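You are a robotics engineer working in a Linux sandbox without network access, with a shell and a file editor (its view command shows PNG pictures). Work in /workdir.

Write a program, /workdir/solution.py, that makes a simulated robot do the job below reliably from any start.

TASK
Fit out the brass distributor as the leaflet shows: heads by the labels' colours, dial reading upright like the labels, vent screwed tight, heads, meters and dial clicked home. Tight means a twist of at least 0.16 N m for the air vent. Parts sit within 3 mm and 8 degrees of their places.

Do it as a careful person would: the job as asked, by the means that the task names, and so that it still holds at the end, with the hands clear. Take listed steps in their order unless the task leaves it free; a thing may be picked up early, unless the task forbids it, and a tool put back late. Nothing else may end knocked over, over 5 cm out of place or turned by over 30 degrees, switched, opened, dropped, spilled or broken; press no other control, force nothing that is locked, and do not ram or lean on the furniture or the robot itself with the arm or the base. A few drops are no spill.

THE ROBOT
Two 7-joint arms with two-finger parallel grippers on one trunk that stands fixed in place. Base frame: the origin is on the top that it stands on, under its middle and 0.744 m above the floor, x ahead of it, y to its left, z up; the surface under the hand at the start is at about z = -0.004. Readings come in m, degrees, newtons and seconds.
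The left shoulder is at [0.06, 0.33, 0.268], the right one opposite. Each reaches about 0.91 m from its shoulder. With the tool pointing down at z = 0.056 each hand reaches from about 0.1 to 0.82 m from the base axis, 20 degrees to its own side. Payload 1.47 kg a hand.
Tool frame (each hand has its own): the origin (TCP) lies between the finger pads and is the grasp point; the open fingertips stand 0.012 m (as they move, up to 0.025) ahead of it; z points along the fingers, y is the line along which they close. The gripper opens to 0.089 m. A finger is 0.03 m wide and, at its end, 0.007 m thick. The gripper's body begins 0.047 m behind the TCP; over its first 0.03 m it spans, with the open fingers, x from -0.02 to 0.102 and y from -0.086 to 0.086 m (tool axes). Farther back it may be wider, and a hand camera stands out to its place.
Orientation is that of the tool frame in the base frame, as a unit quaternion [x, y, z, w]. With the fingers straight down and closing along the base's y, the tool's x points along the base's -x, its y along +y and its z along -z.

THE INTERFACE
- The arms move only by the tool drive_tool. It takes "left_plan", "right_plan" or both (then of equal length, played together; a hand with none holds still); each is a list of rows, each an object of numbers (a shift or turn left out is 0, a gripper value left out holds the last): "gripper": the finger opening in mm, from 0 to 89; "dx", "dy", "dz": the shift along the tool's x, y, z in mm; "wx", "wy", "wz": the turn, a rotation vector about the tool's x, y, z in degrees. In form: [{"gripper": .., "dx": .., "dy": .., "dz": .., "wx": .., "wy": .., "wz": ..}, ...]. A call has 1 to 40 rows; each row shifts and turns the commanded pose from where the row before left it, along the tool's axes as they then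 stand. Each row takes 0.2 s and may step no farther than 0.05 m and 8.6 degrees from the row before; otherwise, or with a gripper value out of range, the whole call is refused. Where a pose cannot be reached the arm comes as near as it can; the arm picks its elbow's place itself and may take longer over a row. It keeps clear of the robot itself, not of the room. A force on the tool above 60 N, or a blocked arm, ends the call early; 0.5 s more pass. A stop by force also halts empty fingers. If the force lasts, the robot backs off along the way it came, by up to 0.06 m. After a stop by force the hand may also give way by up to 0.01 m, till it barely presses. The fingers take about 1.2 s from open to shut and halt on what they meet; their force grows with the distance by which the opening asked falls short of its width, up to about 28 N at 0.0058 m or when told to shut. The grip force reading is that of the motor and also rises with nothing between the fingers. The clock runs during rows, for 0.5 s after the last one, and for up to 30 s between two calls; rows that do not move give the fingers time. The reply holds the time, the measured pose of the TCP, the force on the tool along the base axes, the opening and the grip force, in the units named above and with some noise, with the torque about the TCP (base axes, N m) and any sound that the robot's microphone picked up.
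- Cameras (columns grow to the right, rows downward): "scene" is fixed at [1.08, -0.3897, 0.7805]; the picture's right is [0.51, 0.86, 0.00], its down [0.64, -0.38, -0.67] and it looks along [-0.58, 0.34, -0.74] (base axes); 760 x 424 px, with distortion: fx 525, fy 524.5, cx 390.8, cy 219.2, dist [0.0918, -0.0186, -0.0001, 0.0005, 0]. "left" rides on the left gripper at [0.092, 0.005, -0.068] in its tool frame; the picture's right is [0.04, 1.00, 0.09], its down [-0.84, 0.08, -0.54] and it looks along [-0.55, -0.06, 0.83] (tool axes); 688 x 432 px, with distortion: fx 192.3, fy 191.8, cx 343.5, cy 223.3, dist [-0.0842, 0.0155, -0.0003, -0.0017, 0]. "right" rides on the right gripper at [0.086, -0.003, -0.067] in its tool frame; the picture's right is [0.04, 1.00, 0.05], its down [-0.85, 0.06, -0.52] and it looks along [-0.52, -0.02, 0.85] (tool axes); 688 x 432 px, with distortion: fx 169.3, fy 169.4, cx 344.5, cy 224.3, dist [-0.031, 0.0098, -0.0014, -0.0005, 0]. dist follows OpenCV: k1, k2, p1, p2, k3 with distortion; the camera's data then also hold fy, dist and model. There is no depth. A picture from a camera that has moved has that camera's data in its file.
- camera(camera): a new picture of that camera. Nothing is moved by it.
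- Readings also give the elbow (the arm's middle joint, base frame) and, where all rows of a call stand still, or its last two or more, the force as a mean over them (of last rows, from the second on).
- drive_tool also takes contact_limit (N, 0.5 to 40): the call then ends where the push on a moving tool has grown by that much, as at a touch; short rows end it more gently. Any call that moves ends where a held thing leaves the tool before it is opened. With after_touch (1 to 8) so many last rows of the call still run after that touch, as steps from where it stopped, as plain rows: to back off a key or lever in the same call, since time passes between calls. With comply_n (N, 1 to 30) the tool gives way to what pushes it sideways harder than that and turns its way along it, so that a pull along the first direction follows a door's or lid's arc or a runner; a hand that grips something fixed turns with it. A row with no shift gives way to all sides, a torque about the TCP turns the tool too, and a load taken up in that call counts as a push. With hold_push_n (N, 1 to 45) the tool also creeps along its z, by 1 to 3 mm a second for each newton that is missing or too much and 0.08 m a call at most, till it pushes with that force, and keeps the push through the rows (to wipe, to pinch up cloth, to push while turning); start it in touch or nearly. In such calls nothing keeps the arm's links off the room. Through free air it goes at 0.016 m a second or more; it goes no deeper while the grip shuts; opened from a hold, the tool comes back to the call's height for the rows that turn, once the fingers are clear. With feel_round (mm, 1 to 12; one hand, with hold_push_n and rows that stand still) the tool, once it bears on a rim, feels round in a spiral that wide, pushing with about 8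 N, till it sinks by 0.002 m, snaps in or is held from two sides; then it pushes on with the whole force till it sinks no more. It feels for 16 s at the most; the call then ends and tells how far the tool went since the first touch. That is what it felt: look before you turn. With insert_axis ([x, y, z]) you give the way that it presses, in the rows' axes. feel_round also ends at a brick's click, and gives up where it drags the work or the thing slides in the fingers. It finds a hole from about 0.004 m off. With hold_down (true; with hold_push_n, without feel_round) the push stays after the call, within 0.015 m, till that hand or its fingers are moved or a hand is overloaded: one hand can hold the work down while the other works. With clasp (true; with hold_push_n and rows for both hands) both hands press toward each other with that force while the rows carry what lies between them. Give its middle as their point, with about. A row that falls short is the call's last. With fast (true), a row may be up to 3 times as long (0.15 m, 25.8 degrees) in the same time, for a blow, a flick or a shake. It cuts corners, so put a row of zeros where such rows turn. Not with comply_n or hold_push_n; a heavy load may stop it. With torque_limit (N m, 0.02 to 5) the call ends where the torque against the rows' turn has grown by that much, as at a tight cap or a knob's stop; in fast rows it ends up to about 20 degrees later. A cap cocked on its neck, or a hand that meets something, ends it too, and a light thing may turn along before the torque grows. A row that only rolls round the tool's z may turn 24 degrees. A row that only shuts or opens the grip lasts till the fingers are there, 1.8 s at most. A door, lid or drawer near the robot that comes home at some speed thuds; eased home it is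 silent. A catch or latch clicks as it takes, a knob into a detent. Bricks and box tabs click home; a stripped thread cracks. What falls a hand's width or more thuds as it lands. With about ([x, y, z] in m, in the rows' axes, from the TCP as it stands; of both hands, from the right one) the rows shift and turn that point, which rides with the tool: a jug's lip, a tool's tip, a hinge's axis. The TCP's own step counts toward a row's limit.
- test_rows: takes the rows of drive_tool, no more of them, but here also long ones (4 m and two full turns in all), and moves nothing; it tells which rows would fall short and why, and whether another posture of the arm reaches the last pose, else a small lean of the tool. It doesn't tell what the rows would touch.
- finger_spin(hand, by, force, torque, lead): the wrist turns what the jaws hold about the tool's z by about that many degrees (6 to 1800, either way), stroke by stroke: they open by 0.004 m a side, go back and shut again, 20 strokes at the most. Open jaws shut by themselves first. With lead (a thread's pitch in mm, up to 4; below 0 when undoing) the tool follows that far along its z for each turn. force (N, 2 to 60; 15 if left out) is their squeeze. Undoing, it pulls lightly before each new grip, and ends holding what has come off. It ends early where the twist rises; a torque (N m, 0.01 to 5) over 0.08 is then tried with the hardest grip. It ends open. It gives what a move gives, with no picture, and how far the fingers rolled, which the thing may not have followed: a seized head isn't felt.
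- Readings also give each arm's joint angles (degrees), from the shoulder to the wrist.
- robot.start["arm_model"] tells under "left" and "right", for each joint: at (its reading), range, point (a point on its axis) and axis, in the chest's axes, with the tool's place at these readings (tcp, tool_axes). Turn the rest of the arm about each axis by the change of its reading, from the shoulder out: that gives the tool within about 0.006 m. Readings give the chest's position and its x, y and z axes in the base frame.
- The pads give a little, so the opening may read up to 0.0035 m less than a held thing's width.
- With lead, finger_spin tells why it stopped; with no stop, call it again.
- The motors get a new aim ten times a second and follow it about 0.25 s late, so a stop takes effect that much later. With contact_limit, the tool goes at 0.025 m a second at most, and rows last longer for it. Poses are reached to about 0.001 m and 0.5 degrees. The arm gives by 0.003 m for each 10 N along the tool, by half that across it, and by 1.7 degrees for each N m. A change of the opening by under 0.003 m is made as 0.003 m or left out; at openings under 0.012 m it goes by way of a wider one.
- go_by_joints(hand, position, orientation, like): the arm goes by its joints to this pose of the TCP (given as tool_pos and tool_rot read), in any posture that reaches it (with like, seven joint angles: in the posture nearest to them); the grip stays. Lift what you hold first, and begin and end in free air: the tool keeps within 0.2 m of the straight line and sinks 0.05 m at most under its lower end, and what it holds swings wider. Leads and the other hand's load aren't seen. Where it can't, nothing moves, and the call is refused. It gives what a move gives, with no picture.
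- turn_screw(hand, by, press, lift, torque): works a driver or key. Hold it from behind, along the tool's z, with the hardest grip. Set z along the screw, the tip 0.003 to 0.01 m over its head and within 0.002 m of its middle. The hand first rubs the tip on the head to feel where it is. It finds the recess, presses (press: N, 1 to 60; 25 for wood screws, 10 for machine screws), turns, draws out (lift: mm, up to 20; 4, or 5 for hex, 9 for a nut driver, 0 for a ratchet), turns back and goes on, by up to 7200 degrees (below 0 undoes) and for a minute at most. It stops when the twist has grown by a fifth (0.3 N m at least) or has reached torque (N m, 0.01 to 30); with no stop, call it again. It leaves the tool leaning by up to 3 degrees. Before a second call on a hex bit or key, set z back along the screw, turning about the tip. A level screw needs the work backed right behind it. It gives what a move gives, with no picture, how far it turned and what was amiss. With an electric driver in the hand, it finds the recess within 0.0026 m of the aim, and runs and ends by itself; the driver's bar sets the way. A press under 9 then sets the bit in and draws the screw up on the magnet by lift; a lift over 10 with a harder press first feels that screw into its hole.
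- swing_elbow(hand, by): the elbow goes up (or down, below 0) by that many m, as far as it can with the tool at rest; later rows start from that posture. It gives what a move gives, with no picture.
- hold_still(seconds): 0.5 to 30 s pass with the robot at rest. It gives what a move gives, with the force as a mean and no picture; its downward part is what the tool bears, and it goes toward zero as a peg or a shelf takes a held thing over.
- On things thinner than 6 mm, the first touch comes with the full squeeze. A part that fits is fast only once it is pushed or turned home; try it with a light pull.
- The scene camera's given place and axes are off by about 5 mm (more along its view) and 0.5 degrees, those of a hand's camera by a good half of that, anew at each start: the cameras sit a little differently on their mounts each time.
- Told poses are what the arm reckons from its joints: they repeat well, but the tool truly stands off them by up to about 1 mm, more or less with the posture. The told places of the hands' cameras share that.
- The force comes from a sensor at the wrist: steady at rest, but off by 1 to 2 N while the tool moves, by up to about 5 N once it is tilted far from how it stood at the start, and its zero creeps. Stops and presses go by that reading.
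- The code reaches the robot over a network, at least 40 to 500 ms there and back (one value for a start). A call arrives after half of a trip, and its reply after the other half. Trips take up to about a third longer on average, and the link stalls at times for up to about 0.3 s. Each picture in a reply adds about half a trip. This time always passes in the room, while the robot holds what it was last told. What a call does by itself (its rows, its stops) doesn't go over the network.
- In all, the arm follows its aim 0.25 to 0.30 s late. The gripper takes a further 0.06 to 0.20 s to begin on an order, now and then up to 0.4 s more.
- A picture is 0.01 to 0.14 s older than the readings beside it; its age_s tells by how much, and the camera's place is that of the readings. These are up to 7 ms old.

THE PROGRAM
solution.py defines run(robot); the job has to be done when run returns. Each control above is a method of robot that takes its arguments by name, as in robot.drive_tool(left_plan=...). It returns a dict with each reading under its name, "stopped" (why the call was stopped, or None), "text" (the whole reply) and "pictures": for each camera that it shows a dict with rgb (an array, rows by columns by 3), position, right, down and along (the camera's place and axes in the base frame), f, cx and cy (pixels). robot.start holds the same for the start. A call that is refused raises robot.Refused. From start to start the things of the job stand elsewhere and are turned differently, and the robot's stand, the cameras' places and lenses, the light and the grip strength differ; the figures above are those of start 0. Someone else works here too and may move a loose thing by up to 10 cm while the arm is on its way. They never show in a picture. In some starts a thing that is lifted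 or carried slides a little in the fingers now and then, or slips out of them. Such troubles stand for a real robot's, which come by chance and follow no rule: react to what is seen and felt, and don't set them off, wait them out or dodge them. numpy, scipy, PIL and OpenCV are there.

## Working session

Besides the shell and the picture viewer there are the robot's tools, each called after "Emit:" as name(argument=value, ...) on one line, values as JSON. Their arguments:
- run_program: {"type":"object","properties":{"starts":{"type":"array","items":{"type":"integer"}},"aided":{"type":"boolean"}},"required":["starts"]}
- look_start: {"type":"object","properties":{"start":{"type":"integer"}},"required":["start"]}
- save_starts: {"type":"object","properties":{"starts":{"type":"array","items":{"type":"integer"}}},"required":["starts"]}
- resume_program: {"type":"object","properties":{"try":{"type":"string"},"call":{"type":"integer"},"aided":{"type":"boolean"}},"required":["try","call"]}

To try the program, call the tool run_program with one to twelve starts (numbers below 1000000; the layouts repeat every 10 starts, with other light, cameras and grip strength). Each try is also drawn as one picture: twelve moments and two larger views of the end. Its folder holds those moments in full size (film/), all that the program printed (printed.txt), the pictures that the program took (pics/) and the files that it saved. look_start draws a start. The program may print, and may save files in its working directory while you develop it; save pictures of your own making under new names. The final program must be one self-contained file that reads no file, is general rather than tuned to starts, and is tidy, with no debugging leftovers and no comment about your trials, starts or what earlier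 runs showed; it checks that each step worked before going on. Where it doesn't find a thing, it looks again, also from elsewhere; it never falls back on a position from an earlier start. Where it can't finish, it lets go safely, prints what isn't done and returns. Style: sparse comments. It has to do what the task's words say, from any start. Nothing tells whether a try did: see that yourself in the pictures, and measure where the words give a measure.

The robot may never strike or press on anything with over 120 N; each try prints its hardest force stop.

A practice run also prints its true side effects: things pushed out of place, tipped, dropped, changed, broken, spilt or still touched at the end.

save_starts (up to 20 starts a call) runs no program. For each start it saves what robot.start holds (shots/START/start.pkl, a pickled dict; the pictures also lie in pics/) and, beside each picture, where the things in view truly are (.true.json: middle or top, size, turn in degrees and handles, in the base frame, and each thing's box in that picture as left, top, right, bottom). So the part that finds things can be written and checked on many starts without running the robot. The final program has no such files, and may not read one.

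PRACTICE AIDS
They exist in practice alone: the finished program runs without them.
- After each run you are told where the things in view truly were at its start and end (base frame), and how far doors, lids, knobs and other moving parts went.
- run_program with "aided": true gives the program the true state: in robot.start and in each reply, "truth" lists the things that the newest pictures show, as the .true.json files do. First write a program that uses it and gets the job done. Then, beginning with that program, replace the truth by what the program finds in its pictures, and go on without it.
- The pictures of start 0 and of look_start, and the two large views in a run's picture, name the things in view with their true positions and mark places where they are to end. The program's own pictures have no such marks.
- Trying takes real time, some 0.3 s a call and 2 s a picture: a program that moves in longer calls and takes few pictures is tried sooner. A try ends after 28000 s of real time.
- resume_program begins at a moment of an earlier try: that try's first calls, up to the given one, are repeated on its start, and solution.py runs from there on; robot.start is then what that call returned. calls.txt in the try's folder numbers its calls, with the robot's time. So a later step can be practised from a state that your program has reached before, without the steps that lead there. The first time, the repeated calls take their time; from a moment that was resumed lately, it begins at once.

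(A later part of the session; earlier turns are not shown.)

```bash
cd /workdir && sed -n 1100,1560p solution.py
```

```text
        return np.minimum(self.room.distance(middles, self.column, far=far + radii.max()) - radii, far)

    def postures(self, ps, Rs):
        """A posture for each pose and its cost, which is infinite where the arm can't stand so."""
        q, reached = self.chain.solve(ps, Rs)
        spare, at_hub = (balls.min(1) for balls in np.hsplit(self.link_room(q, 0.04), [-2]))
        costs = self.chain.awkwardness(q) + 25 * (0.04 - spare) + 3 * ramp(at_hub, 0.006, -0.02)
        for p, R in self.shunned:
            costs += 1.2 * (norm(ps - p) < 0.06) * (np.sum(Rs * R, (1, 2)) > 2.85)
        return q, np.where(reached & (spare > 0), costs, np.inf)

    def effort(self, q, start=None):
        return norm((q - (self.q if start is None else start)) * (2, 2, 1, 1, 1, 1, 0.6))

    def shortfall(self, route):
        """By how much a route of postures leaves less room than is wished; infinite where the hand would touch."""
        q = np.vstack([np.linspace(a, b, int(self.effort(a, b) / 0.06) + 3) for a, b in zip(route, route[1:])])
        ps, Rs, _, _ = self.chain.forward(q)
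        spare = self.room.gripper_room(ps, Rs, self.gap)
        if self.held:
            spare = np.minimum(spare, self.room.part_room(self.held, ps + Rs @ self.held.p, Rs @ self.held.axis))
        wished = np.minimum(*[spare[k] - 0.002 + 0.02 * self.effort(q, q[k]) for k in (0, -1)])
        if (spare < wished.clip(max=0.004)).any():
            return np.inf
        links = self.link_room(q, 0.016)[:, :-2]
        return (wished.clip(max=0.016) - spare).max(initial=0) + (links[[0, -1]].min(0) - 0.003 - links).max(initial=0)

    def routes(self, goal):
        ends = np.array([self.q, goal])
        ps, Rs, _, _ = self.chain.forward(ends)
        yield list(ends)
        for lift in (0.02, 0.04, 0.06, 0.08, 0.1, 0.13, 0.2, 0.3):
            tops = np.column_stack([ps[:, :2], np.maximum(ps[:, 2], ps[:, 2].min() + lift)])
            a, b = self.chain.follow(ends, tops, Rs)[0]
            a[6], b[6] = ends[:, 6]
            yield from ([ends[0], *between, goal] for between in ([a], [b], [a, b]))
            middle = np.where(np.isin(range(7), (0, 6)), ends.mean(0), np.radians([0, 10, 0, 105, 0, 90, 0]))
            if lift > 0.1:
                yield [ends[0], a, middle, b, goal]

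    def travel(self, goal):
        """Goes to a posture by a route that keeps clear of everything known."""
        self.visited.append(self.chain.forward(goal[None])[:2])
        least, best = 0.03, None
        for route in self.routes(goal):
            shortfall = self.shortfall(route)
            if shortfall < least - MM:
                least, best = shortfall, route
            if least < MM:
                break
        if best is None:
            if self.p[2] < self.room.table + 0.2:
                self.shift(UP * 0.03, step=0.004, contact_limit=5.0)
            raise Trouble("the arm finds no free way")
        for a, b in zip(best, best[1:]):
            self.hop(a, b)
        if leaning(self.rest(1)) > 8:
            raise Trouble("the arm touches something")

    def hop(self, a, b, splits=2):
        ps, Rs, _, _ = self.chain.forward(np.linspace(a, b, 7))
        bends = ps[:, 2].min() < ps[[0, -1], 2].min() - 0.02 or norm(ps[3] - (ps[0] + ps[-1]) / 2) > 0.1
        if not (bends and splits):
            try:
                reply = self.call("go_by_joints", hand=self.name, position=ps[-1].tolist(), like=np.degrees(b).tolist(),
                                  orientation=Rotation.from_matrix(Rs[-1]).as_quat().tolist())
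            except Trouble:
                if not splits:
                    raise
            else:
                if reply["stopped"] or norm(self.p - ps[-1]) > 0.015:
                    raise Trouble(f"the arm stopped short: {reply['stopped']}")
                return
        self.hop(a, (a + b) / 2, splits - 1)
        self.hop((a + b) / 2, b, splits - 1)

    def reach(self, q, p, R):
        self.travel(self.chain.follow(q[None], p[None], R[None])[0][0])

    def park(self):
        if norm(self.p - self.chain.forward(self.PARKED[None])[0][0]) > 0.02:
            self.travel(self.PARKED)

    def viewpoints(self, target, distance, earlier=(), without=(), variety=0):
        """Postures from which the camera sees the target points anew, the best first."""
        middle = target.mean(0)
        aims = [(facing(yaw, pitch), unit((-0.3, aside, 1)) * distance * farther) for yaw in range(0, 360, 30)
                for pitch in (-20, 0, 20, 35) for aside in (-0.45, 0, 0.45) for farther in (1, 1.3)]
        Rs = np.array([R for R, _ in aims])
        rays = np.array([R @ ray for R, ray in aims])
        ps = middle - rays - Rs @ (0.089, 0, -0.068)
        q, cost = self.postures(ps, Rs)
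        cost += 0.3 * self.effort(q) + 3 * norm(rays) / distance
        cost[(self.room.gripper_room(ps, Rs, self.gap) < 0.015) | (ps[:, 2] < self.room.table + 0.115)] = np.inf
        probes = target[:, None] - unit(rays)[:, None, None] * np.linspace(0.012, 0.12, 10)[:, None]
        cost += 4 * (self.room.distance(probes, *without, far=0) < 0).any(2).mean(1)
        for view in earlier:
            apart = norm(unit(rays) - unit(middle - view.eye)) / 0.65
            turned = norm(Rs[..., 1] - view.axes[:, 0]) / 1.5
            cost += 2.5 * np.maximum(1 - apart, 0) + variety * np.maximum(1 - turned, 0)
        return [q[i] for i in np.argsort(cost) if np.isfinite(cost[i])]

    def look_from(self, postures):
        for q in postures[:6]:
            try:
                self.travel(q)
                return self.look()
            except Trouble:
                continue
        raise Trouble("the camera can't be brought there")


# ---------------------------------------------------------------- choosing holds and places

Hold = collections.namedtuple("Hold", "cost p R q opening width")
Place = collections.namedtuple("Place", "cost p R q")
Move = collections.namedtuple("Move", "cost hold place")
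HOVER = 0.04


def pad_inset(points, width):
    return np.minimum(15 - np.abs(points[..., 0]), finger_reach(width) - points[..., 2])


def at_rest(part, axis, tilt):
    """For a held part that is set down at this tilt: the way up in the tool frame, and the height of its foot in mm."""
    cosine, sine = np.cos(np.radians(tilt)), np.sin(np.radians(tilt))
    return axis * cosine + unit(axis * axis[2] - UP) * sine, (part.shape.r * sine - part.shape.z * cosine).max() * part.size


def tip_heights(part, feet, axis, width, tilt):
    """How many mm the fingertips stay above the ground when the part, held so, is set down at this tilt."""
    up, height = at_rest(part, axis, tilt)
    return (finger_reach(width) * UP - feet) @ up - np.abs(up) @ (15.5, width / 2 + 7, 0) + height


def pad_places(part, stretch, lean, tilt, bare, centred):
    """Where the part's foot may lie in the tool frame with this stretch between the pads, and on how much they bear.

    With the part set down at this tilt, the fingertips stay bare mm above its lowest point.
    """
    heights = np.linspace(0, part.shape.length, 60)
    heights, radii = heights * part.size, part.shape.radius_at(heights) * part.size
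    held, radius = np.linspace(*stretch, 24) * part.size, part.shape.radius_at(np.mean(stretch)) * part.size
    tip, axis = finger_reach(2 * radius), turn(EY, -lean) @ -UP
    feet = grid((0,) if centred else np.arange(-20, 21, 2), (0,), tip - np.arange(-8, 26, 0.7)) - axis * held.mean()
    bearing = ramp(pad_inset(feet[:, None] + axis * held[:, None], 2 * radius), 0, 4).mean(1) * np.ptp(held)
    wider = radii > radius + 0.3
    bulge = np.sqrt(radii[wider, None] ** 2 - radius ** 2) * np.cross(EY, axis)
    in_the_way = np.vstack([axis * heights[wider, None] + share * bulge for share in np.linspace(-1, 1, 7)])
    fits = (bearing > 4.5) & (pad_inset(feet[:, None] + in_the_way, 2 * radius) < -2).all(1)
    fits &= tip_heights(part, feet, axis, 2 * radius, tilt) > bare
    fits &= feet[:, 2] + (heights * axis[2] - radii * abs(axis[0])).min() > -36
    return feet[fits], bearing[fits]


def crosswise(part, leans, tilt, bare, centred=False):
    """Families of holds that close across the part: width, and for each orientation the foot's places and their costs."""
    axis = part.axis
    if abs(axis[2]) > 0.94:
        closings = [unit(np.cross(axis, turn(UP, yaw) @ EX)) for yaw in range(0, 360, 15 if centred else 30)]
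    else:
        closings = [turn(axis, roll + flip) @ unit(np.cross(UP, axis)) for flip in (0, 180) for roll in (0, -12, 12, -24, 24)]
    for rank, stretch in enumerate(part.kind.grips):
        places = [(lean, *pad_places(part, stretch, lean, tilt, bare, centred)) for lean in leans]
        yield (2 * part.shape.radius_at(np.mean(stretch)) * part.size,
               [(np.column_stack([np.cross(axis, y), y, -axis]) @ turn(EY, lean), feet, 16 / bearing.clip(0, 22) + 0.2 * rank)
                for lean, feet, bearing in places for y in closings])


def lengthwise(part, slants):
    """Families of holds that take a lying part by its ends or at a slant to them; it may turn as the fingers close."""
    across = unit(np.cross(UP, part.axis))
    along = part.axis if abs(part.axis[2]) < 0.35 else np.cross(across, UP)
    for slant in slants if abs(part.axis[2]) < 0.9 else ():
        level = np.column_stack([across, along, np.cross(across, along)]) @ turn(UP, slant)
        cosine = part.axis @ level[:, 1]
        ends = (np.outer((-1, 1), part.shape.r) * np.sqrt(abs(1 - cosine ** 2)) + part.shape.z * cosine) * part.size
        width, foot = np.ptp(ends), (part.p - part.middle) / MM
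        foot -= level[:, 1] * (foot @ level[:, 1] + ends.min() + width / 2)
        middles = grid(np.arange(-12, 13, 2), (0,), finger_reach(width) - np.arange(2, 15))
        middles = middles[pad_inset(middles, width) >= 3]
        options = []
        for flip, pitch in itertools.product((0, 180), (-30, -15, -6, 0, 6, 15, 30, 45)):
            R = level @ turn(UP, flip) @ turn(EY, pitch)
            clear = middles[tip_heights(part, middles + foot @ R, part.axis @ R, width, part.kind.rests[1]) > 1.3]
            options.append((R, clear + foot @ R, 1.5 + 8 / pad_inset(clear, width)))
        yield width, options


def holds(arm, part, families):
    """For each family and orientation the best hold that the arm reaches and the room allows, the best first."""
    room, found = arm.room, []
    for width, options in families:
        options = [(R, feet, costs) for R, feet, costs in options if len(feet) and angle_between(R[:, 2], -UP) < 66]
        if not options:
            continue
        Rs = np.array([R for R, _, _ in options])
        rough = np.array([part.p - R @ feet.mean(0) * MM for R, feet, _ in options])
        q, strain = arm.postures(rough + UP * HOVER, Rs)
        strain = np.maximum(strain, arm.postures(rough, Rs)[1]) + 0.1 * arm.effort(q) + 2.5 * np.abs(Rs[:, 2, 1])
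        corners = grid((-15.5, 15.5), (-width / 2 - 7, width / 2 + 7), (finger_reach(width),)) * MM
        poses = []
        for k in np.flatnonzero(np.isfinite(strain)):
            R, feet, costs = options[k]
            ps = part.p - feet @ R.T * MM
            lowest = ps[:, None] + corners @ R.T
            above = (lowest[..., 2] - room.ground(lowest)).min(1) / MM
            costs = np.where(above > 0.6, costs + strain[k] + 12 * norm(ps - part.middle) + ramp(above, 1.8, 0.6), np.inf)
            poses += [(costs[i], ps[i], k) for i in peaks(-costs, ps, 3.5 * MM, 16)]
        if not poses:
            continue
        costs, ps, ks = (np.array(column) for column in zip(*poses))
        best, free = {}, room.gripper_room(ps, Rs[ks], width, part, far=0.002) > 0.3 * MM
        for opening, penalty in ((width + 5, 1.0), (width + 8, 0.4), (width + 14, 0)):
            costs, ps, ks = costs[free], ps[free], ks[free]
            free = room.gripper_room(ps, Rs[ks], opening, part, far=0.002) > 0.8 * MM
            beside = room.gripper_room(ps + 0.003 * UP, Rs[ks], opening, part, far=0.0045)
            for i in np.flatnonzero(free & (beside > 0)):
                cost, k = costs[i] + penalty + 400 * (0.0045 - beside[i]), ks[i]
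                if k not in best or cost < best[k].cost:
                    best[k] = Hold(cost, ps[i], Rs[k], q[k], opening, width)
        found += best.values()
    lifts = UP * np.arange(0.008, HOVER + 0.02, 0.008)[:, None]
    return (hold for hold in sorted(found, key=lambda hold: hold.cost)
            if room.gripper_room(hold.p + lifts, hold.R, hold.opening, part, far=0.002).min() > 0)


def pose_costs(arm, ps, Rs, opening, part):
    """The posture above each tool pose, and how awkward and cramped the pose is."""
    q, strain = arm.postures(ps + UP * HOVER, Rs)
    costs = np.maximum(strain, arm.postures(ps, Rs)[1])
    costs[arm.room.gripper_room(ps, Rs, opening, part, far=0.002) < 0] = np.inf
    return q, costs + 150 * (0.01 - arm.room.gripper_room(ps + 0.008 * UP, Rs, opening, part, far=0.01))


def release_gap(part, hold):
    return min(max(2 * part.shape.radius * part.size, hold.width) + 9, 89)


def best_place(arm, part, hold, ps, Rs, extra=0):
    q, costs = pose_costs(arm, ps, Rs, release_gap(part, hold), part)
    costs += extra + 0.25 * norm(Rs[..., 1] - hold.R[:, 1])
    k = costs.argmin()
    return Place(costs[k], ps[k], Rs[k], q[k])


def free_spots(room, part, count=8):
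    """Clear places on the board, and a cost for each."""
    spots = room.board.world(grid(np.arange(-335, 336, 10), np.arange(-90, 91, 10)))
    clear = np.minimum(norm(spots[:, None] - room.board.world([(*at, 0) for at, *_ in HOLDERS])).min(1) - 0.008, 0.06)
    for body, height in itertools.product(room.solids(room.board, part), (0.005, 0.02)):
        clear = np.minimum(clear, body.distance(spots + UP * height))
    costs = 60 * (0.06 - clear) + 4 * norm(spots - part.p) + 20 * (clear < part.shape.radius * MM + 0.016)
    if part.upright:
        costs += 6 * norm(spots - room.distributor.p) + 5 * (norm(spots - part.p) < 0.04)
    for spot in room.spots_tried:
        costs += 4 * (norm(spots - spot) < 0.06)
    chosen = peaks(-costs, spots, 0.04, count)
    return spots[chosen], costs[chosen]


def standing_up_costs(arm, part, middles, axes, tilt):
    """For each pose of the lying part, how hard it would be to come at it from its top end."""
    grips = middles + axes * (np.mean(part.kind.grips[0]) - part.shape.middle[2]) * MM
    costs = []
    for flip, pitch in ((0, 57 - tilt), (180, tilt - 45)):
        Rs = np.array([facing(heading(axis) + flip, pitch) for axis in axes])
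        costs.append(pose_costs(arm, grips + 0.004 * UP - 0.025 * Rs[..., 2], Rs, 2 * part.shape.radius + 12, part)[1])
    return np.min(costs, 0)


def resting_place(arm, part, hold, tilt, spots, costs):
    """At which of these spots to set the part down at this tilt, once it is held so."""
    axis, middle = part.axis @ hold.R, (part.middle - hold.p) @ hold.R
    up, height = at_rest(part, axis, tilt)
    height = height * MM + norm(part.middle - part.p) * axis @ up
    points, margins = gripper_cloud(round(hold.width))
    if ((points - middle) @ up + height < margins + MM).any():
        return Place(np.inf, None, None, None)
    yaws = range(0, 360, 20)
    Rs = np.tile([facing(yaw) @ swing(up, -UP) for yaw in yaws], (len(spots), 1, 1))
    middles, costs = np.repeat(spots, len(yaws), 0) + UP * height, np.repeat(costs, len(yaws))
    if 0 < tilt < 180:
        costs[arm.room.part_room(part, middles - Rs @ axis * norm(part.middle - part.p) + UP * MM, Rs @ axis) < 0] = np.inf
        costs += standing_up_costs(arm, part, middles, Rs @ axis, tilt).clip(0, 8)
    return best_place(arm, part, hold, middles - Rs @ middle, Rs, costs)


def seating_place(arm, part, hold, seat):
    """Where the tool ends when it has brought the part home, once it is held so."""
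    distributor = arm.room.distributor
    spins = (0,) if part.kind is DIAL else range(0, 360, 15)
    Rs = np.array([distributor.R @ turn(UP, spin) @ part.R.T @ hold.R for spin in spins])
    return best_place(arm, part, hold, distributor.world(seat - UP * part.kind.depth) - Rs @ ((part.p - hold.p) @ hold.R), Rs)


def best_move(candidates, place_for):
    """The hold and the place that are best together; its cost is infinite where there is none."""
    best = Move(np.inf, None, None)
    for hold in candidates:
        if hold.cost + 0.5 > best.cost:
            break
        place = place_for(hold)
        if hold.cost + place.cost < best.cost:
            best = Move(hold.cost + place.cost, hold, place)
    return best


def move_to_seat(arm, part, seat):
    bare = part.kind.depth * part.size + 3 if part.shape.radius < 14 else 12
    return best_move(holds(arm, part, crosswise(part, (0,), 0, bare, True)), lambda hold: seating_place(arm, part, hold, seat))


def move_to_rest(arm, part, tilt):
    leans = {sign * (tilt + pitch) for sign in (-1, 1) for pitch in range(-60, 61, 10) if 0 <= tilt + pitch <= 180}
    families = [*crosswise(part, sorted(leans), tilt, 1.6 if tilt else 3.6), *lengthwise(part, (0,) if tilt else ())]
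    spots, costs = free_spots(arm.room, part)
    place_for = functools.partial(resting_place, arm, part, tilt=tilt, spots=spots, costs=costs)
    move = best_move(holds(arm, part, families), place_for)
    if tilt and not move.hold:
        move = best_move(holds(arm, part, lengthwise(part, range(-75, 76, 15))), place_for)
        move = move._replace(cost=move.cost + 5)
    return move


# ---------------------------------------------------------------- handling the parts

class Hand(Arm):
    TOOL_GIVE, JOINT_GIVE = 0.00019, 0.00117
    TIGHT = 0.2

    def __init__(self, *arguments):
        super().__init__(*arguments)
        self.hold, self.zero = None, np.zeros(3)

    push = property(lambda self: self.force - self.zero)
    carried = property(lambda self: self.held.at(self.p + self.R @ self.held.p, self.R @ self.held.R))
    holding = property(lambda self: self.gap > 3)
    clicked = property(lambda self: "snap" in self.heard or "click" in self.heard)

    def tare(self):
        self.zero, self.heard = self.force, ""

    def touch(self, by, step, limit=3.0):
        """Shifts the tool, at most by so much, till something is felt, and tells whether it was."""
        return bool(self.shift(by, step=step, contact_limit=limit)["stopped"])

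    def land(self, p, beyond):
        """Goes down to a touch that is expected with the tool at p, slowly at the end."""
        self.tare()
        return self.touch(p + UP * 0.005 - self.p, 0.004) or self.touch(p - UP * beyond - self.p, 0.0012)

    def bear(self, force):
        """One step toward pushing straight down with this force, allowing for the give of shoulder and elbow."""
        p, _, joints, axes = self.chain.forward(self.q[None])
        levers = np.cross(axes[0], p - joints[0])[[1, 3]]
        step = (self.TOOL_GIVE * np.eye(3) + self.JOINT_GIVE * levers.T @ levers) @ (self.push - UP * force)
        self.shift(step / max(1, norm(step) / 0.0055), rest=2)

    def ease(self):
        for _ in range(12):
            if self.push[2] < 3.5 and norm(self.push[:2]) < 4:
                break
            self.bear(1.5)

    def press(self, lowest, most):
        """Pushes down ever harder till a click, not below this height, and tells whether it came to this force."""
        for _ in range(24):
            if self.clicked or self.push[2] >= most or self.p[2] < lowest:
                break
            self.bear(min(self.push[2] + 5, most + 2))
        firm = self.push[2] >= most
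        self.ease()
        return firm

    def rise(self, by=HOVER):
        stopped = self.shift(UP * by, step=0.012)["stopped"]
        if stopped:
            raise Trouble(f"the hand stopped on its way up: {stopped}")

    def open_wide(self, *poses):
        """Opens the fingers as far as there is room here and at these poses, to give the camera a free view."""
        ps, Rs = (np.array(column) for column in zip((self.p, self.R), *poses))
        gap = next((gap for gap in (80, 65, 50) if self.room.gripper_room(ps, Rs, gap).min() > 0.005), None)
        if gap and abs(gap - self.gap) > 3:
            self.grip(gap)
        return gap

    def feel(self, point, beyond):
        """Sets the shut fingers down on this point, and returns by how much it lies higher than thought."""
        Rs = np.array([facing(yaw) for yaw in range(0, 360, 15)])
        p = point + UP * finger_reach(0) * MM
        q, costs = pose_costs(self, np.tile(p + UP * 0.003, (len(Rs), 1)), Rs, 0, None)
        if not np.isfinite(costs.min()):
            raise Trouble("the fingertips can't be brought there")
        self.grip(0)
        self.travel(q[(costs + 0.2 * self.effort(q)).argmin()])
        if not self.land(p, beyond) or self.p[2] > p[2] + beyond:
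            self.rise()
            raise Trouble("what was seen is not felt there")
        return self.p[2] - p[2]

    def drag(self, part):
        """Draws a part that the fingers can't get round toward a clear place, with the fingertips on top of it."""
        ways = np.array([turn(UP, yaw) @ self.room.distributor.R[:, 0] for yaw in range(0, 360, 15)]) * 0.028
        blocked = self.room.part_room(part, part.p + ways / 2 + UP * 0.003, part.axis[None]) < -MM
        costs = norm(part.middle + ways - free_spots(self.room, part, 1)[0]) + blocked
        self.feel(part.top, 0.008)
        self.bear(5)
        self.touch(ways[costs.argmin()], 0.003, 10.0)
        self.rise()

    def approach(self, part, hold):
        """Goes above the hold, looks again, and returns where the tool has to go."""
        if not self.open_wide((hold.p + UP * HOVER, hold.R)):
            self.grip(hold.opening)
        self.reach(hold.q, hold.p + UP * HOVER, hold.R)
        view, others, before = self.look(), self.room.solids(part), copy.copy(part)
        if self.room.seen(part.middle[None], view, part)[0]:
            twin = copy.copy(part)
            twin.fit([view], others, leeway(1.5, 0.1, 0.1, 3))
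            if twin.score < 0.45 * part.score or norm(twin.middle - part.middle) > 0.004:
                raise Trouble(f"the {part.kind.name} is no longer where it was")
            part.fit([*part.views[:3], view], others, leeway(1, 0.1, 0, 0))
        return hold.p + part.middle - before.middle

    def close_on(self, part, hold):
        p = self.approach(part, hold)
        self.grip(hold.opening)
        self.align(p + UP * HOVER, hold.R)
        self.land(p, 0)
        if self.p[2] < p[2] + 0.003:
            self.grip(0)
            if abs(self.gap + 0.7 - hold.width) < 2.8 or self.holding and abs(part.axis @ hold.R[:, 1]) > 0.1:
                self.room.parts.remove(part)
                self.hold, self.held = hold._replace(width=self.gap), part.at(np.zeros(3), hold.R.T @ part.R)
                self.held.p = (part.middle - self.p) @ self.R * (1, 0, 1) - self.held.middle
                return
            self.grip(max(hold.opening, self.gap + 4))
        self.rise()
        raise Trouble(f"the fingers did not get hold of the {part.kind.name}")

    def lift(self):
        self.rise(HOVER + 0.01)
        self.check_grip()

    def check_grip(self):
        if abs(self.gap - self.hold.width) > 3:
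            raise Trouble(f"the {self.held.kind.name} has slipped")

    def let_go(self):
        self.ease()
        part = self.carried
        self.grip(release_gap(part, self.hold))
        self.held, part.handled = None, True
        self.room.parts.append(part)
        self.rise(0.06)
        return part

    def set_down(self, place):
```

```bash
cd /workdir && sed -n 1560,2040p solution.py
```

```text
    def set_down(self, place):
        self.reach(place.q, place.p + UP * HOVER, place.R)
        if not self.land(place.p, 0.04) or not self.holding:
            raise Trouble(f"the {self.held.kind.name} is not felt to come down")
        return self.let_go()

    def put_by(self):
        """Frees the hand after a step that went wrong."""
        self.rest(4)
        if not self.holding:
            part, self.held = self.carried, None
            part.p[2], part.R, part.handled = self.room.ground(part.p[None])[0], np.eye(3), True
            self.room.parts.append(part)
            self.rise()
            return
        self.rise(0.03)
        part, hold = self.carried, self.hold._replace(p=self.p, R=self.R)
        places = [resting_place(self, part, hold, tilt, *free_spots(self.room, part)) for tilt in part.kind.rests[:2]]
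        place = next((place for place in places if np.isfinite(place.cost)), self.hold)
        with contextlib.suppress(Trouble):
            self.reach(place.q, place.p + UP * HOVER, place.R)
        self.land(np.append(self.p[:2], place.p[2]), 0.04)
        self.let_go()

    def squared(self):
        """The orientation of the tool in which the held part stands as it is to on the distributor."""
        axes = self.room.distributor.R
        return axes @ self.held.R.T if self.held.kind is DIAL else swing(self.carried.axis, axes[:, 2]) @ self.R

    def bring(self, place, seat):
        """Carries the held part to its seat and lowers it till it touches."""
        kind = self.held.kind
        self.reach(place.q, place.p + UP * (kind.depth + (36 if kind in HEADS.values() else 24)) * MM, place.R)
        view, part = self.look(), self.carried
        self.check_grip()
        self.room.track_distributor([view], part)
        if kind is DIAL:
            read_dial(part, [view], ())
            self.held.R = self.R.T @ part.R
        R = self.squared()
        rim = self.room.distributor.world(seat) - R @ self.held.p
        self.align(rim + UP * (self.p - rim)[2], R)
        self.land(rim, (kind.depth + 6) * MM)

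    def caught(self):
        """Whether the held part is stopped on two opposite sides, as it is in a hole or on a stud."""
        start, ends = self.p, []
        for side in (1, -1):
            if not self.touch(start + side * 0.0035 * self.R[:, 1] - self.p, 0.0006, 2.5):
                self.shift(start - self.p, step=0.002)
                return False
            ends.append(self.p)
        self.shift((ends[0] - ends[1]) / 2)
        return True

    def home_height(self, seat):
        """The height of the tool with the held part home in this seat."""
        return (self.room.distributor.world(seat - UP * self.held.kind.depth) - self.R @ self.held.p)[2]

    def engage(self, seat):
        """Works the held part into or over its seat, feeling for it if need be."""
        kind, home = self.held.kind, self.home_height(seat)

        def deep():
            self.check_grip()
            return self.clicked or self.p[2] < home + 0.45 * kind.depth * MM

        for attempt in range(4):
            if attempt:
                self.rest(3, hold_push_n=6.0, feel_round=3.0 + attempt)
                self.ease()
            if deep():
                return
            self.touch(UP * (home - 0.004 - self.p[2]), 0.0012, 6.0)
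            if deep() or self.caught():
                return
        raise Trouble(f"the {kind.name} does not go into its seat")

    def screw_tight(self):
        for _ in range(4):
            reply = self.call("finger_spin", hand=self.name, by=1000, force=20, torque=0.08, lead=1.5)
            if reply["stopped"] and self.draw_tight():
                return True
        return False

    def draw_tight(self):
        """Turns the vent on to the end of its thread in small steps, and tells whether it bears the twist there."""
        if self.q[6] * (self.chain.axes[6] @ self.chain.tool[:, 2]) > np.radians(125):
            self.drive([{"wz": -15.0}] * 3)
        self.rest()
        gap, zero, firm_steps = self.gap, self.reading("torque")[2], 0
        self.grip(0)
        for _ in range(60):
            self.drive([{"wz": 0.6}])
            twist = self.reading("torque")[2] - zero
            firm_steps += twist > self.TIGHT
            tight = twist > 2 * self.TIGHT or firm_steps > 24
            if tight:
                print(f"{VENT.name}: tightened with {twist:.2f} N m")
                break
        self.grip(gap)
        return tight

    def secure(self, seat):
        """Screws or pushes the held part in, and tells whether it is fast.

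        An insert only has to lie in its seat; the dial would turn in the grip, and is left for the fingertips.
        """
        kind = self.held.kind
        if kind is VENT:
            return self.screw_tight()
        self.press(self.home_height(seat) - 0.003, 5 if kind in (INSERT, DIAL) else 35)
        return self.clicked or kind is INSERT

    def press_on(self, part, seat):
        """Pushes a part home with shut fingers, and tells whether it clicks or is felt to be all the way down."""
        home = self.room.distributor.world(seat + UP * (part.shape.length - part.kind.depth))[2] + finger_reach(0) * MM
        self.feel(part.top, 0.008)
        down = self.press(home - 0.01, 47) and self.p[2] < home + 0.0016
        self.rise()
        return down or self.clicked

    def loosen(self):
        """Eases the held part off the distributor, where it may sit fast."""
        if self.held.kind is VENT:
            self.call("finger_spin", hand=self.name, by=-1800, force=28, lead=-1.5)
            self.grip(0)
        start = self.p
        self.shift(UP * 0.016, step=0.002, rest=2)
        if self.push[2] < -8:
            self.shift(start - self.p, step=0.002, rest=2)
            self.let_go()
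            raise Trouble("the part does not come off its seat")


# ---------------------------------------------------------------- finding things

class Scout:
    """Keeps what is known of the room up to date, with the cameras of both hands."""

    def __init__(self, robot):
        self.robot, self.room = robot, Room()
        readings = dict(robot.start)
        self.hands = [Hand(robot, name, self.room, readings) for name in HANDS]
        self.rounds = 0

    def park(self, but=None):
        for hand in sorted(self.hands, key=lambda hand: -hand.side * hand.p[1]):
            if hand is not but:
                hand.park()

    def glance(self):
        """A picture by each camera from where it is."""
        mounts = {"scene": np.zeros(6), **{hand.name: hand.mount for hand in self.hands}}
        views = [View(name, self.robot.camera(camera=name)["pictures"][name], mount) for name, mount in mounts.items()]
        for view, hand in itertools.product(views, self.hands):
            for points, _ in gripper_pieces(round(hand.gap))[:-2]:
                view.cover(points @ hand.R.T + hand.p)
        return views

    def tour(self, hand, targets, distance, variety, without=(), earlier=()):
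        self.park(but=hand)
        hand.open_wide()
        views = list(earlier)
        for target in targets:
            views.append(hand.look_from(hand.viewpoints(target + AROUND, distance, views, without, variety)))
        return views

    def look_everywhere(self):
        """Wide pictures of the board and close ones of the distributor, from other places each time."""
        board, wide, close = self.room.board, [], []
        aside = turn(UP, 137 * self.rounds) @ EX * 50 * min(self.rounds, 2)
        self.rounds += 1
        for hand in self.hands[::-1]:
            half = hand.side * np.sign(board.R[1, 0])
            wide += self.tour(hand, board.world(aside + [(290 * half, -60, 10), (340 * half, 50, 10), (250 * half, 0, 10)]), 0.27, 1.5)
            close += self.tour(hand, self.room.distributor.world(aside / 2 + [(0, 0, 50)] * 3), 0.21, 4)
        return wide, close

    def survey(self, earlier):
        """Finds everything, and returns the labels' colours. The wide pictures are added to the earlier ones."""
        room = self.room
        for hand in self.hands:
            hand.mount[:] = 0
        views = self.glance() + earlier[-6:]
        for view in views:
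            view.settle(np.zeros(3))
        room.distributor = find_distributor(views, 1.02, 0.004)
        room.board = find_board(views, room.distributor)
        room.leaflet = find_leaflet(views, room.table)
        room.parts = []
        self.park()
        wide, close = self.look_everywhere()
        earlier += wide
        if calibrate(room.distributor, room.board, close, wide) < 0.55:
            raise Trouble("the distributor is not made out clearly")
        hand = self.hands[self.rounds % 2 - 1]
        self.park(but=hand)
        error = hand.feel(room.distributor.world((64, BACK, BAR_TOP)), 0.005)
        hand.rise(0.06)
        for body in (room.distributor, room.board):
            body.p[2] += error
        adjust([room.distributor, room.board], [leeway(5, 0.01, 0.3, 2), leeway(5, 2, 0, 2)], close + wide,
               [(2.5, 0.4), (1.5, 0.4), (1, 0.4)])
        room.track_leaflet(wide + close)
        self.find_parts(wide + close)
        return self.read_labels(close)

    def read_labels(self, views):
        """The colour of each column's label."""
        distributor = self.room.distributor
        for hand in self.hands * 2:
            shares = label_shares(self.room, views)
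            orders = sorted(itertools.permutations(range(3)), key=lambda order: -shares[range(3), order].sum())
            if shares[range(3), orders[0]].sum() > shares[range(3), orders[1]].sum() + 0.15:
                return [COLOURS[k] for k in orders[0]]
            views = views + self.tour(hand, distributor.world([(x, -70, PLATE_TOP + 2) for x in COLUMNS]), 0.17, 1.5)
        raise Trouble("the labels can't be read")

    def find_parts(self, views):
        """Searches these pictures for the parts that are missing."""
        room, farther = self.room, 50 * min(self.rounds - 1, 3)
        spots = room.board.world(grid(*(np.arange(-half, half, 3) for half in BOARD_HALF + 150 + farther)))
        away = np.minimum(*[norm(spots - hand.chain.shoulder) for hand in self.hands])
        spots = spots[(away < Arm.REACH) & (away > 0.31) & (spots[:, 0] > 0.1)]
        self.follow_others(views)
        for kind in KINDS:
            count = kind.count - sum(part.kind is kind for part in room.parts)
            if count > 0:
                found = search(kind, room, views, spots, room.parts, count)[:count]
                room.parts += [part for part in found if part.score > room.least_score]

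    def find_near(self, part, views):
        """The part as these pictures show it at or near its last place, or None."""
        room = self.room
        twin, others = copy.copy(part), [other for other in room.parts if other is not part]
        twin.settle_in(room, views, others)
        for reach in (0.015, 0.14):
            spots = part.middle + grid(*[np.arange(-reach, reach, 0.003)] * 2)
            twin = max([twin, *search(part.kind, room, views, spots, others, 1)], key=lambda found: found.score)
            if twin.score > max(SURE, 0.65 * part.score):
                break
        again = copy.copy(twin)
        again.settle_in(room, views, others)
        twin = max(twin, again, key=lambda found: found.score)
        twin.handled = part.handled
        return twin if twin.score > room.least_score else None

    def follow_others(self, views, part=None):
        """Follows those loose parts that the pictures show to have been pushed aside."""
        room = self.room
        for other in room.loose():
            near = [view for view in best_views(room, views, other.middle, 4, other) if norm(view.eye - other.p) < 0.36]
            if other is not part and len(near) > 1:
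                score = other.rate(near, room.solids(other))
                moved = self.find_near(other, views) if score < 0.4 * other.score else None
                if moved and moved.score > max(SURE, 2 * score):
                    room.parts[room.parts.index(other)] = moved

    def inspect(self, hand, part):
        """Takes a close look at a part, brings it and its neighbours up to date, and returns it as it is now."""
        room = self.room
        views = self.tour(hand, [part.middle] * 2, 0.17, 0, [part])
        if room.distributor.distance(part.p) < 0.04:
            room.track_distributor(views)
        room.track_board(views)
        self.follow_others(views, part)
        now = self.find_near(part, views)
        if not now or now.score < 1.1 * SURE:
            views = self.tour(hand, [(now or part).middle] * 2, 0.17, 1.5, [part], views)
            self.follow_others(views, part)
            now = self.find_near(part, views)
        room.parts.remove(part)
        for other in room.parts:
            other.views = []
        if now:
            room.parts.append(now)
        if not now or norm(now.middle - part.middle) > 0.03:
            raise Trouble(f"the {part.kind.name} is no longer where it was")
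        if now.kind is DIAL and now.upright and not read_dial(now, views, room.solids(now)):
            raise Trouble("the dial's face can't be read")
        return now

    def find_distributor_again(self):
        room, views = self.room, self.glance()
        before = room.distributor
        found = find_distributor(views, before.size, before.p[2])
        found.p[2] = before.p[2]
        room.move_distributor(max(before, found, key=lambda body: edge_agreement(body, views, body.p[None], body.R[None], 3)[0]))
        hand = min(self.hands, key=lambda hand: norm(hand.p - found.p))
        room.track_distributor(self.tour(hand, room.distributor.world([(0, 0, 50)] * 3), 0.21, 4))

    def on_seat(self, part, seat, views):
        """Moves the part to where the pictures show it on this seat, and tells whether they do."""
        room, depth = self.room, part.kind.depth
        room.track_distributor(views)
        fits = [part.at(room.distributor.world(seat - UP * sunk), room.distributor.R) for sunk in np.arange(depth, 0, -3)]
        for twin in fits:
            twin.fit(views, room.solids(part), leeway(0.4, 1.5, 0.4, 0))
        best = max(fits, key=lambda twin: twin.score + 0.04 * (twin is fits[0]))
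        if best.score < 0.2 or part.kind is DIAL and not read_dial(best, views, ()):
            return False
        part.p, part.R = best.p, best.R
        return True


def label_shares(room, views):
    """For each column and colour, the share of the label that shows it."""
    found, seen = np.zeros((3, 3)), np.full((3, 1), 20)
    for view, (column, x) in itertools.product(views, enumerate(COLUMNS)):
        points = room.distributor.world(grid(x + np.linspace(-19, 19, 9), np.linspace(-71, -57, 5), (PLATE_TOP + 0.5,)))
        points = points[room.seen(points, view)]
        seen[column] += len(points)
        found[column] += [view.tally(view.paints(), PAINTS.index(colour), points[None])[0][0] for colour in COLOURS]
    return found / seen


# ---------------------------------------------------------------- the job

class Step:
    """One seat to fill. fast: the part in it has clicked or come tight."""

    def __init__(self, kind, seat):
        self.kind, self.seat, self.fast, self.fittings = kind, np.array(seat), False, 0


class Job(Scout):
    TRIES = 29

    def plan(self, part, step, hands):
        """The next move that brings the part toward its seat: its cost, the hand, the move, and the tilt that it ends at."""
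        options = [(np.inf, min(hands, key=lambda hand: abs(norm(hand.chain.shoulder - part.p) - 0.5)), None, 0)]
        detour = 3 * len(self.room.spots_tried)
        stages = [(0, None), (6 + detour, 0)] if part.upright else [(6, 0)]
        stages.append((10 + detour, part.kind.rests[1]))
        if part.axis[2] < -0.9:
            stages.append((16 + detour, 180))
        for (later, tilt), hand in itertools.product(stages, hands):
            if later + 1.5 < min(option[0] for option in options):
                move = move_to_seat(hand, part, step.seat) if tilt is None else move_to_rest(hand, part, tilt)
                options.append((later + move.cost, hand, move, tilt))
        return min(options, key=lambda option: option[0])

    def choose(self, step):
        """The part to go on with, and the hand for it."""
        room = self.room
        if room.distributor_lost:
            self.find_distributor_again()
        if sum(part.kind is step.kind for part in room.parts) < step.kind.count:
            wide, close = self.look_everywhere()
            room.track_distributor(close)
            room.track_board(wide)
            self.find_parts(wide + close)
        parts = room.loose(step.kind)
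        if not parts:
            room.doubted = []
            raise Trouble("none is to be seen")
        parts = [part for part in parts if part.handled or room.sunk(part, step.seat) is not None] or parts
        plans = [self.plan(part, step, self.hands) for part in parts]
        k = np.argmin([plan[0] for plan in plans])
        return parts[k], plans[k][1]

    def askew(self, part):
        return angle_between(part.R[:, 0], self.room.distributor.R[:, 0]) if part.kind is DIAL else 0

    def confirm(self, part, step, views):
        """Counts the part as fitted if it was made fast and the pictures show it in its place."""
        if step.fast and self.on_seat(part, step.seat, views):
            home = self.room.distributor.world(step.seat - UP * part.kind.depth)
            if norm(part.p - home) < 0.0027 and self.askew(part) < 5:
                part.p, part.fitted = home, True
        return part.fitted

    def fasten(self, hand, step):
        """Makes the part fast that the hand holds on the seat, and tells whether it is seen to be home."""
        hand.engage(step.seat)
        step.fittings += 1
        step.fast = hand.secure(step.seat)
        part = hand.let_go()
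        hand.open_wide()
        if not step.fast and part.kind is not VENT and self.on_seat(part, step.seat, [hand.look()]):
            if self.askew(part) < min(2 + step.fittings, 4):
                step.fast = hand.press_on(part, step.seat)
                hand.open_wide()
        return step.fast and self.confirm(part, step, [hand.look()])

    def advance(self, step, part, hand):
        """Makes one move toward filling the seat, and tells whether it is filled."""
        part = self.inspect(hand, part)
        on_seat = self.room.sunk(part, step.seat) is not None
        if on_seat and self.confirm(part, step, part.views):
            return True
        cost, hand, move, tilt = self.plan(part, step, [hand])
        if not np.isfinite(cost):
            if not on_seat and not np.isfinite(self.plan(part, step, self.hands)[0]):
                hand.drag(part)
            raise Trouble("the fingers can't get round it")
        hand.close_on(part, move.hold)
        if on_seat and tilt is None and step.fittings % 3 and not (step.fast and self.askew(part) > 4):
            hand.align(hand.p, hand.squared())
            return self.fasten(hand, step)
        if part.upright and self.room.distributor.distance(part.p) < 0.005:
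            hand.loosen()
        step.fast = False
        hand.lift()
        if tilt is None:
            hand.bring(move.place, step.seat)
            return self.fasten(hand, step)
        laid = hand.set_down(move.place)
        if tilt or part.upright:
            self.room.spots_tried.append(laid.middle)
        return False

    def free_hands(self):
        for hand in self.hands:
            if hand.held:
                hand.put_by()

    def persist(self, name, tries, action):
        """Repeats an action till it gives a result. After a setback the hands prefer other poses."""
        for _ in range(tries):
            for hand in self.hands:
                hand.visited = []
            try:
                self.free_hands()
                result = action()
                if result:
                    return result
            except (Trouble, ValueError) as trouble:
                print(f"{name}: {trouble}")
                for hand in self.hands:
                    hand.shunned += hand.visited
        return None

    def fit_out(self, step):
        room, tries = self.room, itertools.count(1)

        def action():
            attempt = next(tries)
            room.least_score = LIKELY * 0.83 ** (attempt // 10)
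            if attempt % 10 == 0:
                room.parts, room.doubted = [part for part in room.parts if part.fitted or part.kind is not step.kind], []
            part, hand = self.choose(step)
            try:
                return self.advance(step, part, hand)
            except Trouble:
                if part.score < 1.1 * SURE and not hand.held:
                    room.doubted.append(part.middle)
                raise

        room.spots_tried, room.doubted = [], []
        for hand in self.hands:
            hand.shunned = []
        return self.persist(step.kind.name, self.TRIES, action)

    def work(self):
        """Takes the leaflet's steps in their order, and returns what is left undone."""
        colours = self.persist("survey", 4, functools.partial(self.survey, []))
        if not colours:
            return [kind.name for kind in KINDS]
        steps = [Step(VENT, VENT_SEAT), *[Step(METER, seat) for seat in METER_SEATS], *[Step(INSERT, seat) for seat in VALVE_SEATS],
                 *[Step(HEADS[colour], seat) for colour, seat in zip(colours, VALVE_SEATS)], Step(DIAL, DIAL_SEAT)]
        return [step.kind.name for step in itertools.dropwhile(self.fit_out, steps)]

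    def withdraw(self):
        self.park()
        return True


def run(robot):
    job = Job(robot)
    undone = job.work()
    if not job.persist("withdrawing", 4, job.withdraw):
        undone.append("hands clear")
    print("Not done: " + ", ".join(undone) if undone else "The distributor is fitted out.")
```

View /workdir/runs/037_start170/film.png

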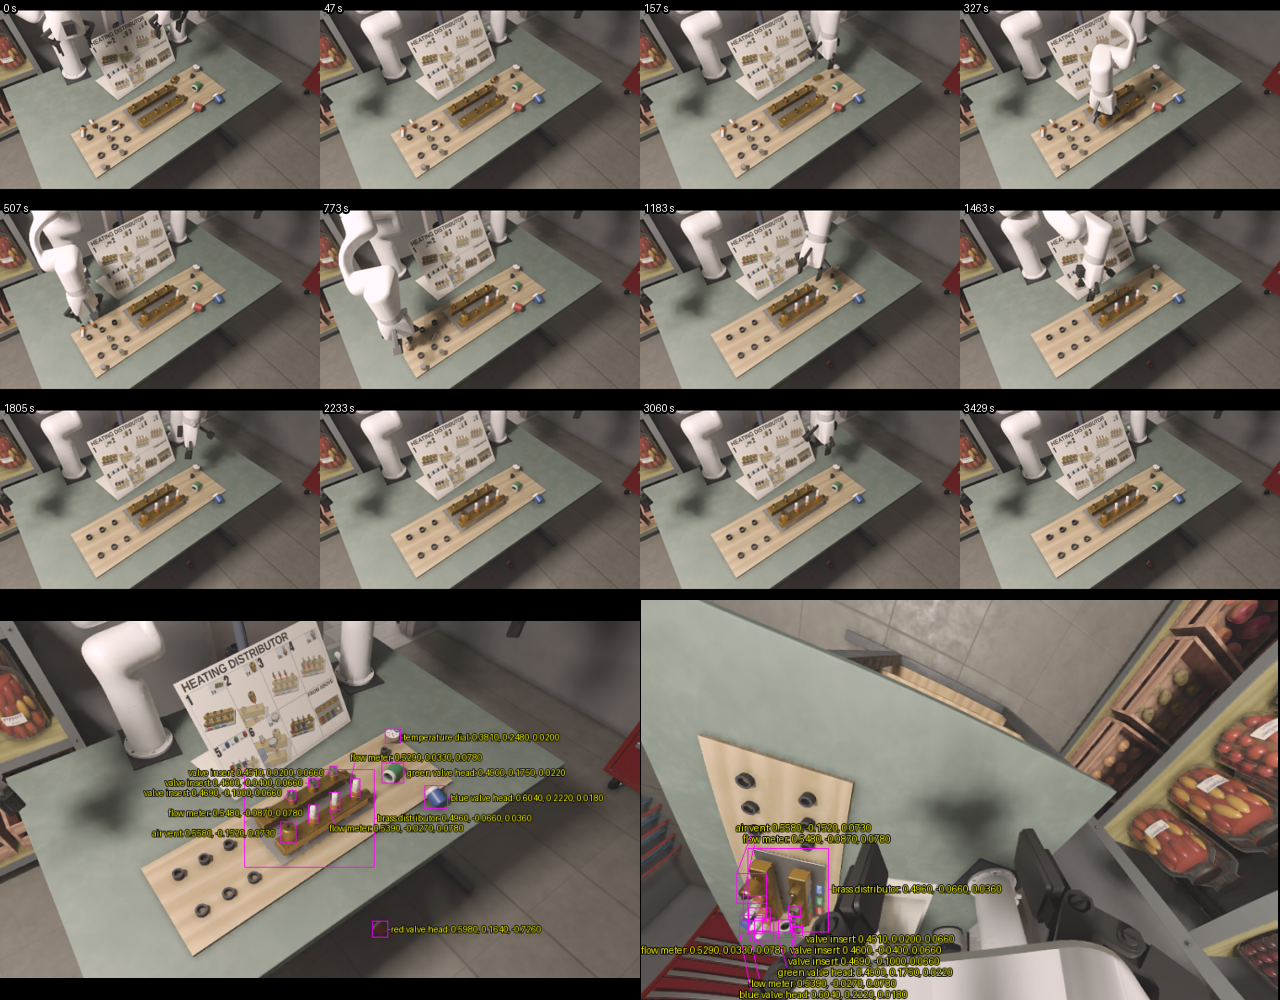

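```bash
cd /workdir && grep -n "left the tool" runs/037_start170/calls.txt | cut -c1-260; ls runs/037_start170/pics | wc -l; head -5 runs/037_start170/calls.txt | cut -c1-200; cat exp/show.py
```

```text
942
1 0.1 s camera
2 0.5 s camera
3 0.8 s camera
4 8.4 s go_by_joints
5 9.4 s drive_tool
exec(open('/workdir/exp/lib.py').read())
ims=[]; d=None
for a in sys.argv[1:]:
    if 'start' in a: d=a; continue
    room,v,held=snap(d,int(a)); bs=room.solids()+([held] if held else [])
    im=overlay(v,bs,2,[b for b in bs if b is not room.board])[100:760,330:1050].copy(); cv2.putText(im,d[-8:]+' '+a,(5,20),0,0.6,(0,255,255),2); ims.append(im)
sheet(ims,min(len(ims),2 if len(ims)<5 else 3),'v/a.png')
```

```bash
cd /workdir && export OMP_NUM_THREADS=1 && ls runs/036_start160/pics | tail -6; python3 - <<'P'
import glob,cv2,numpy as np,json
ims=[]
for d in sorted(glob.glob('runs/03[67]_start*')):
    fs=sorted([f for f in glob.glob(d+'/pics/*.png') if 'scene' not in f], key=lambda f:int(f.split('/')[-1].split('_')[0]))
    if not fs or d.endswith('170'): continue
    im=cv2.imread(fs[-1]); im=cv2.resize(im[20:380,130:560],None,fx=1.1,fy=1.1,interpolation=cv2.INTER_CUBIC)
    cv2.putText(im,d[-3:],(5,20),0,0.7,(0,255,255),2); ims.append(im)
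while len(ims)%4: ims.append(ims[0]*0)
cv2.imwrite('v/ends.png',np.vstack([np.hstack(ims[i:i+4]) for i in range(0,len(ims),4)]))
P
grep -l "none is to be seen" runs/*/printed.txt; grep -l "Not done" runs/*/printed.txt
```

```text
738_left.json
738_left.png
747_left.json
747_left.png
768_left.json
768_left.png
runs/012_start33/printed.txt
runs/032_start156/printed.txt
runs/037_start170/printed.txt
runs/012_start1/printed.txt
runs/012_start33/printed.txt
runs/012_start38/printed.txt
runs/012_start5/printed.txt
runs/014_start60/printed.txt
runs/014_start61/printed.txt
runs/014_start62/printed.txt
runs/014_start63/printed.txt
runs/014_start64/printed.txt
runs/014_start66/printed.txt
runs/014_start69/printed.txt
runs/015_start61/printed.txt
runs/015_start63/printed.txt
runs/015_start65/printed.txt
runs/015_start66/printed.txt
runs/015_start68/printed.txt
runs/016_start60/printed.txt
runs/032_start156/printed.txt
runs/037_start170/printed.txt
```

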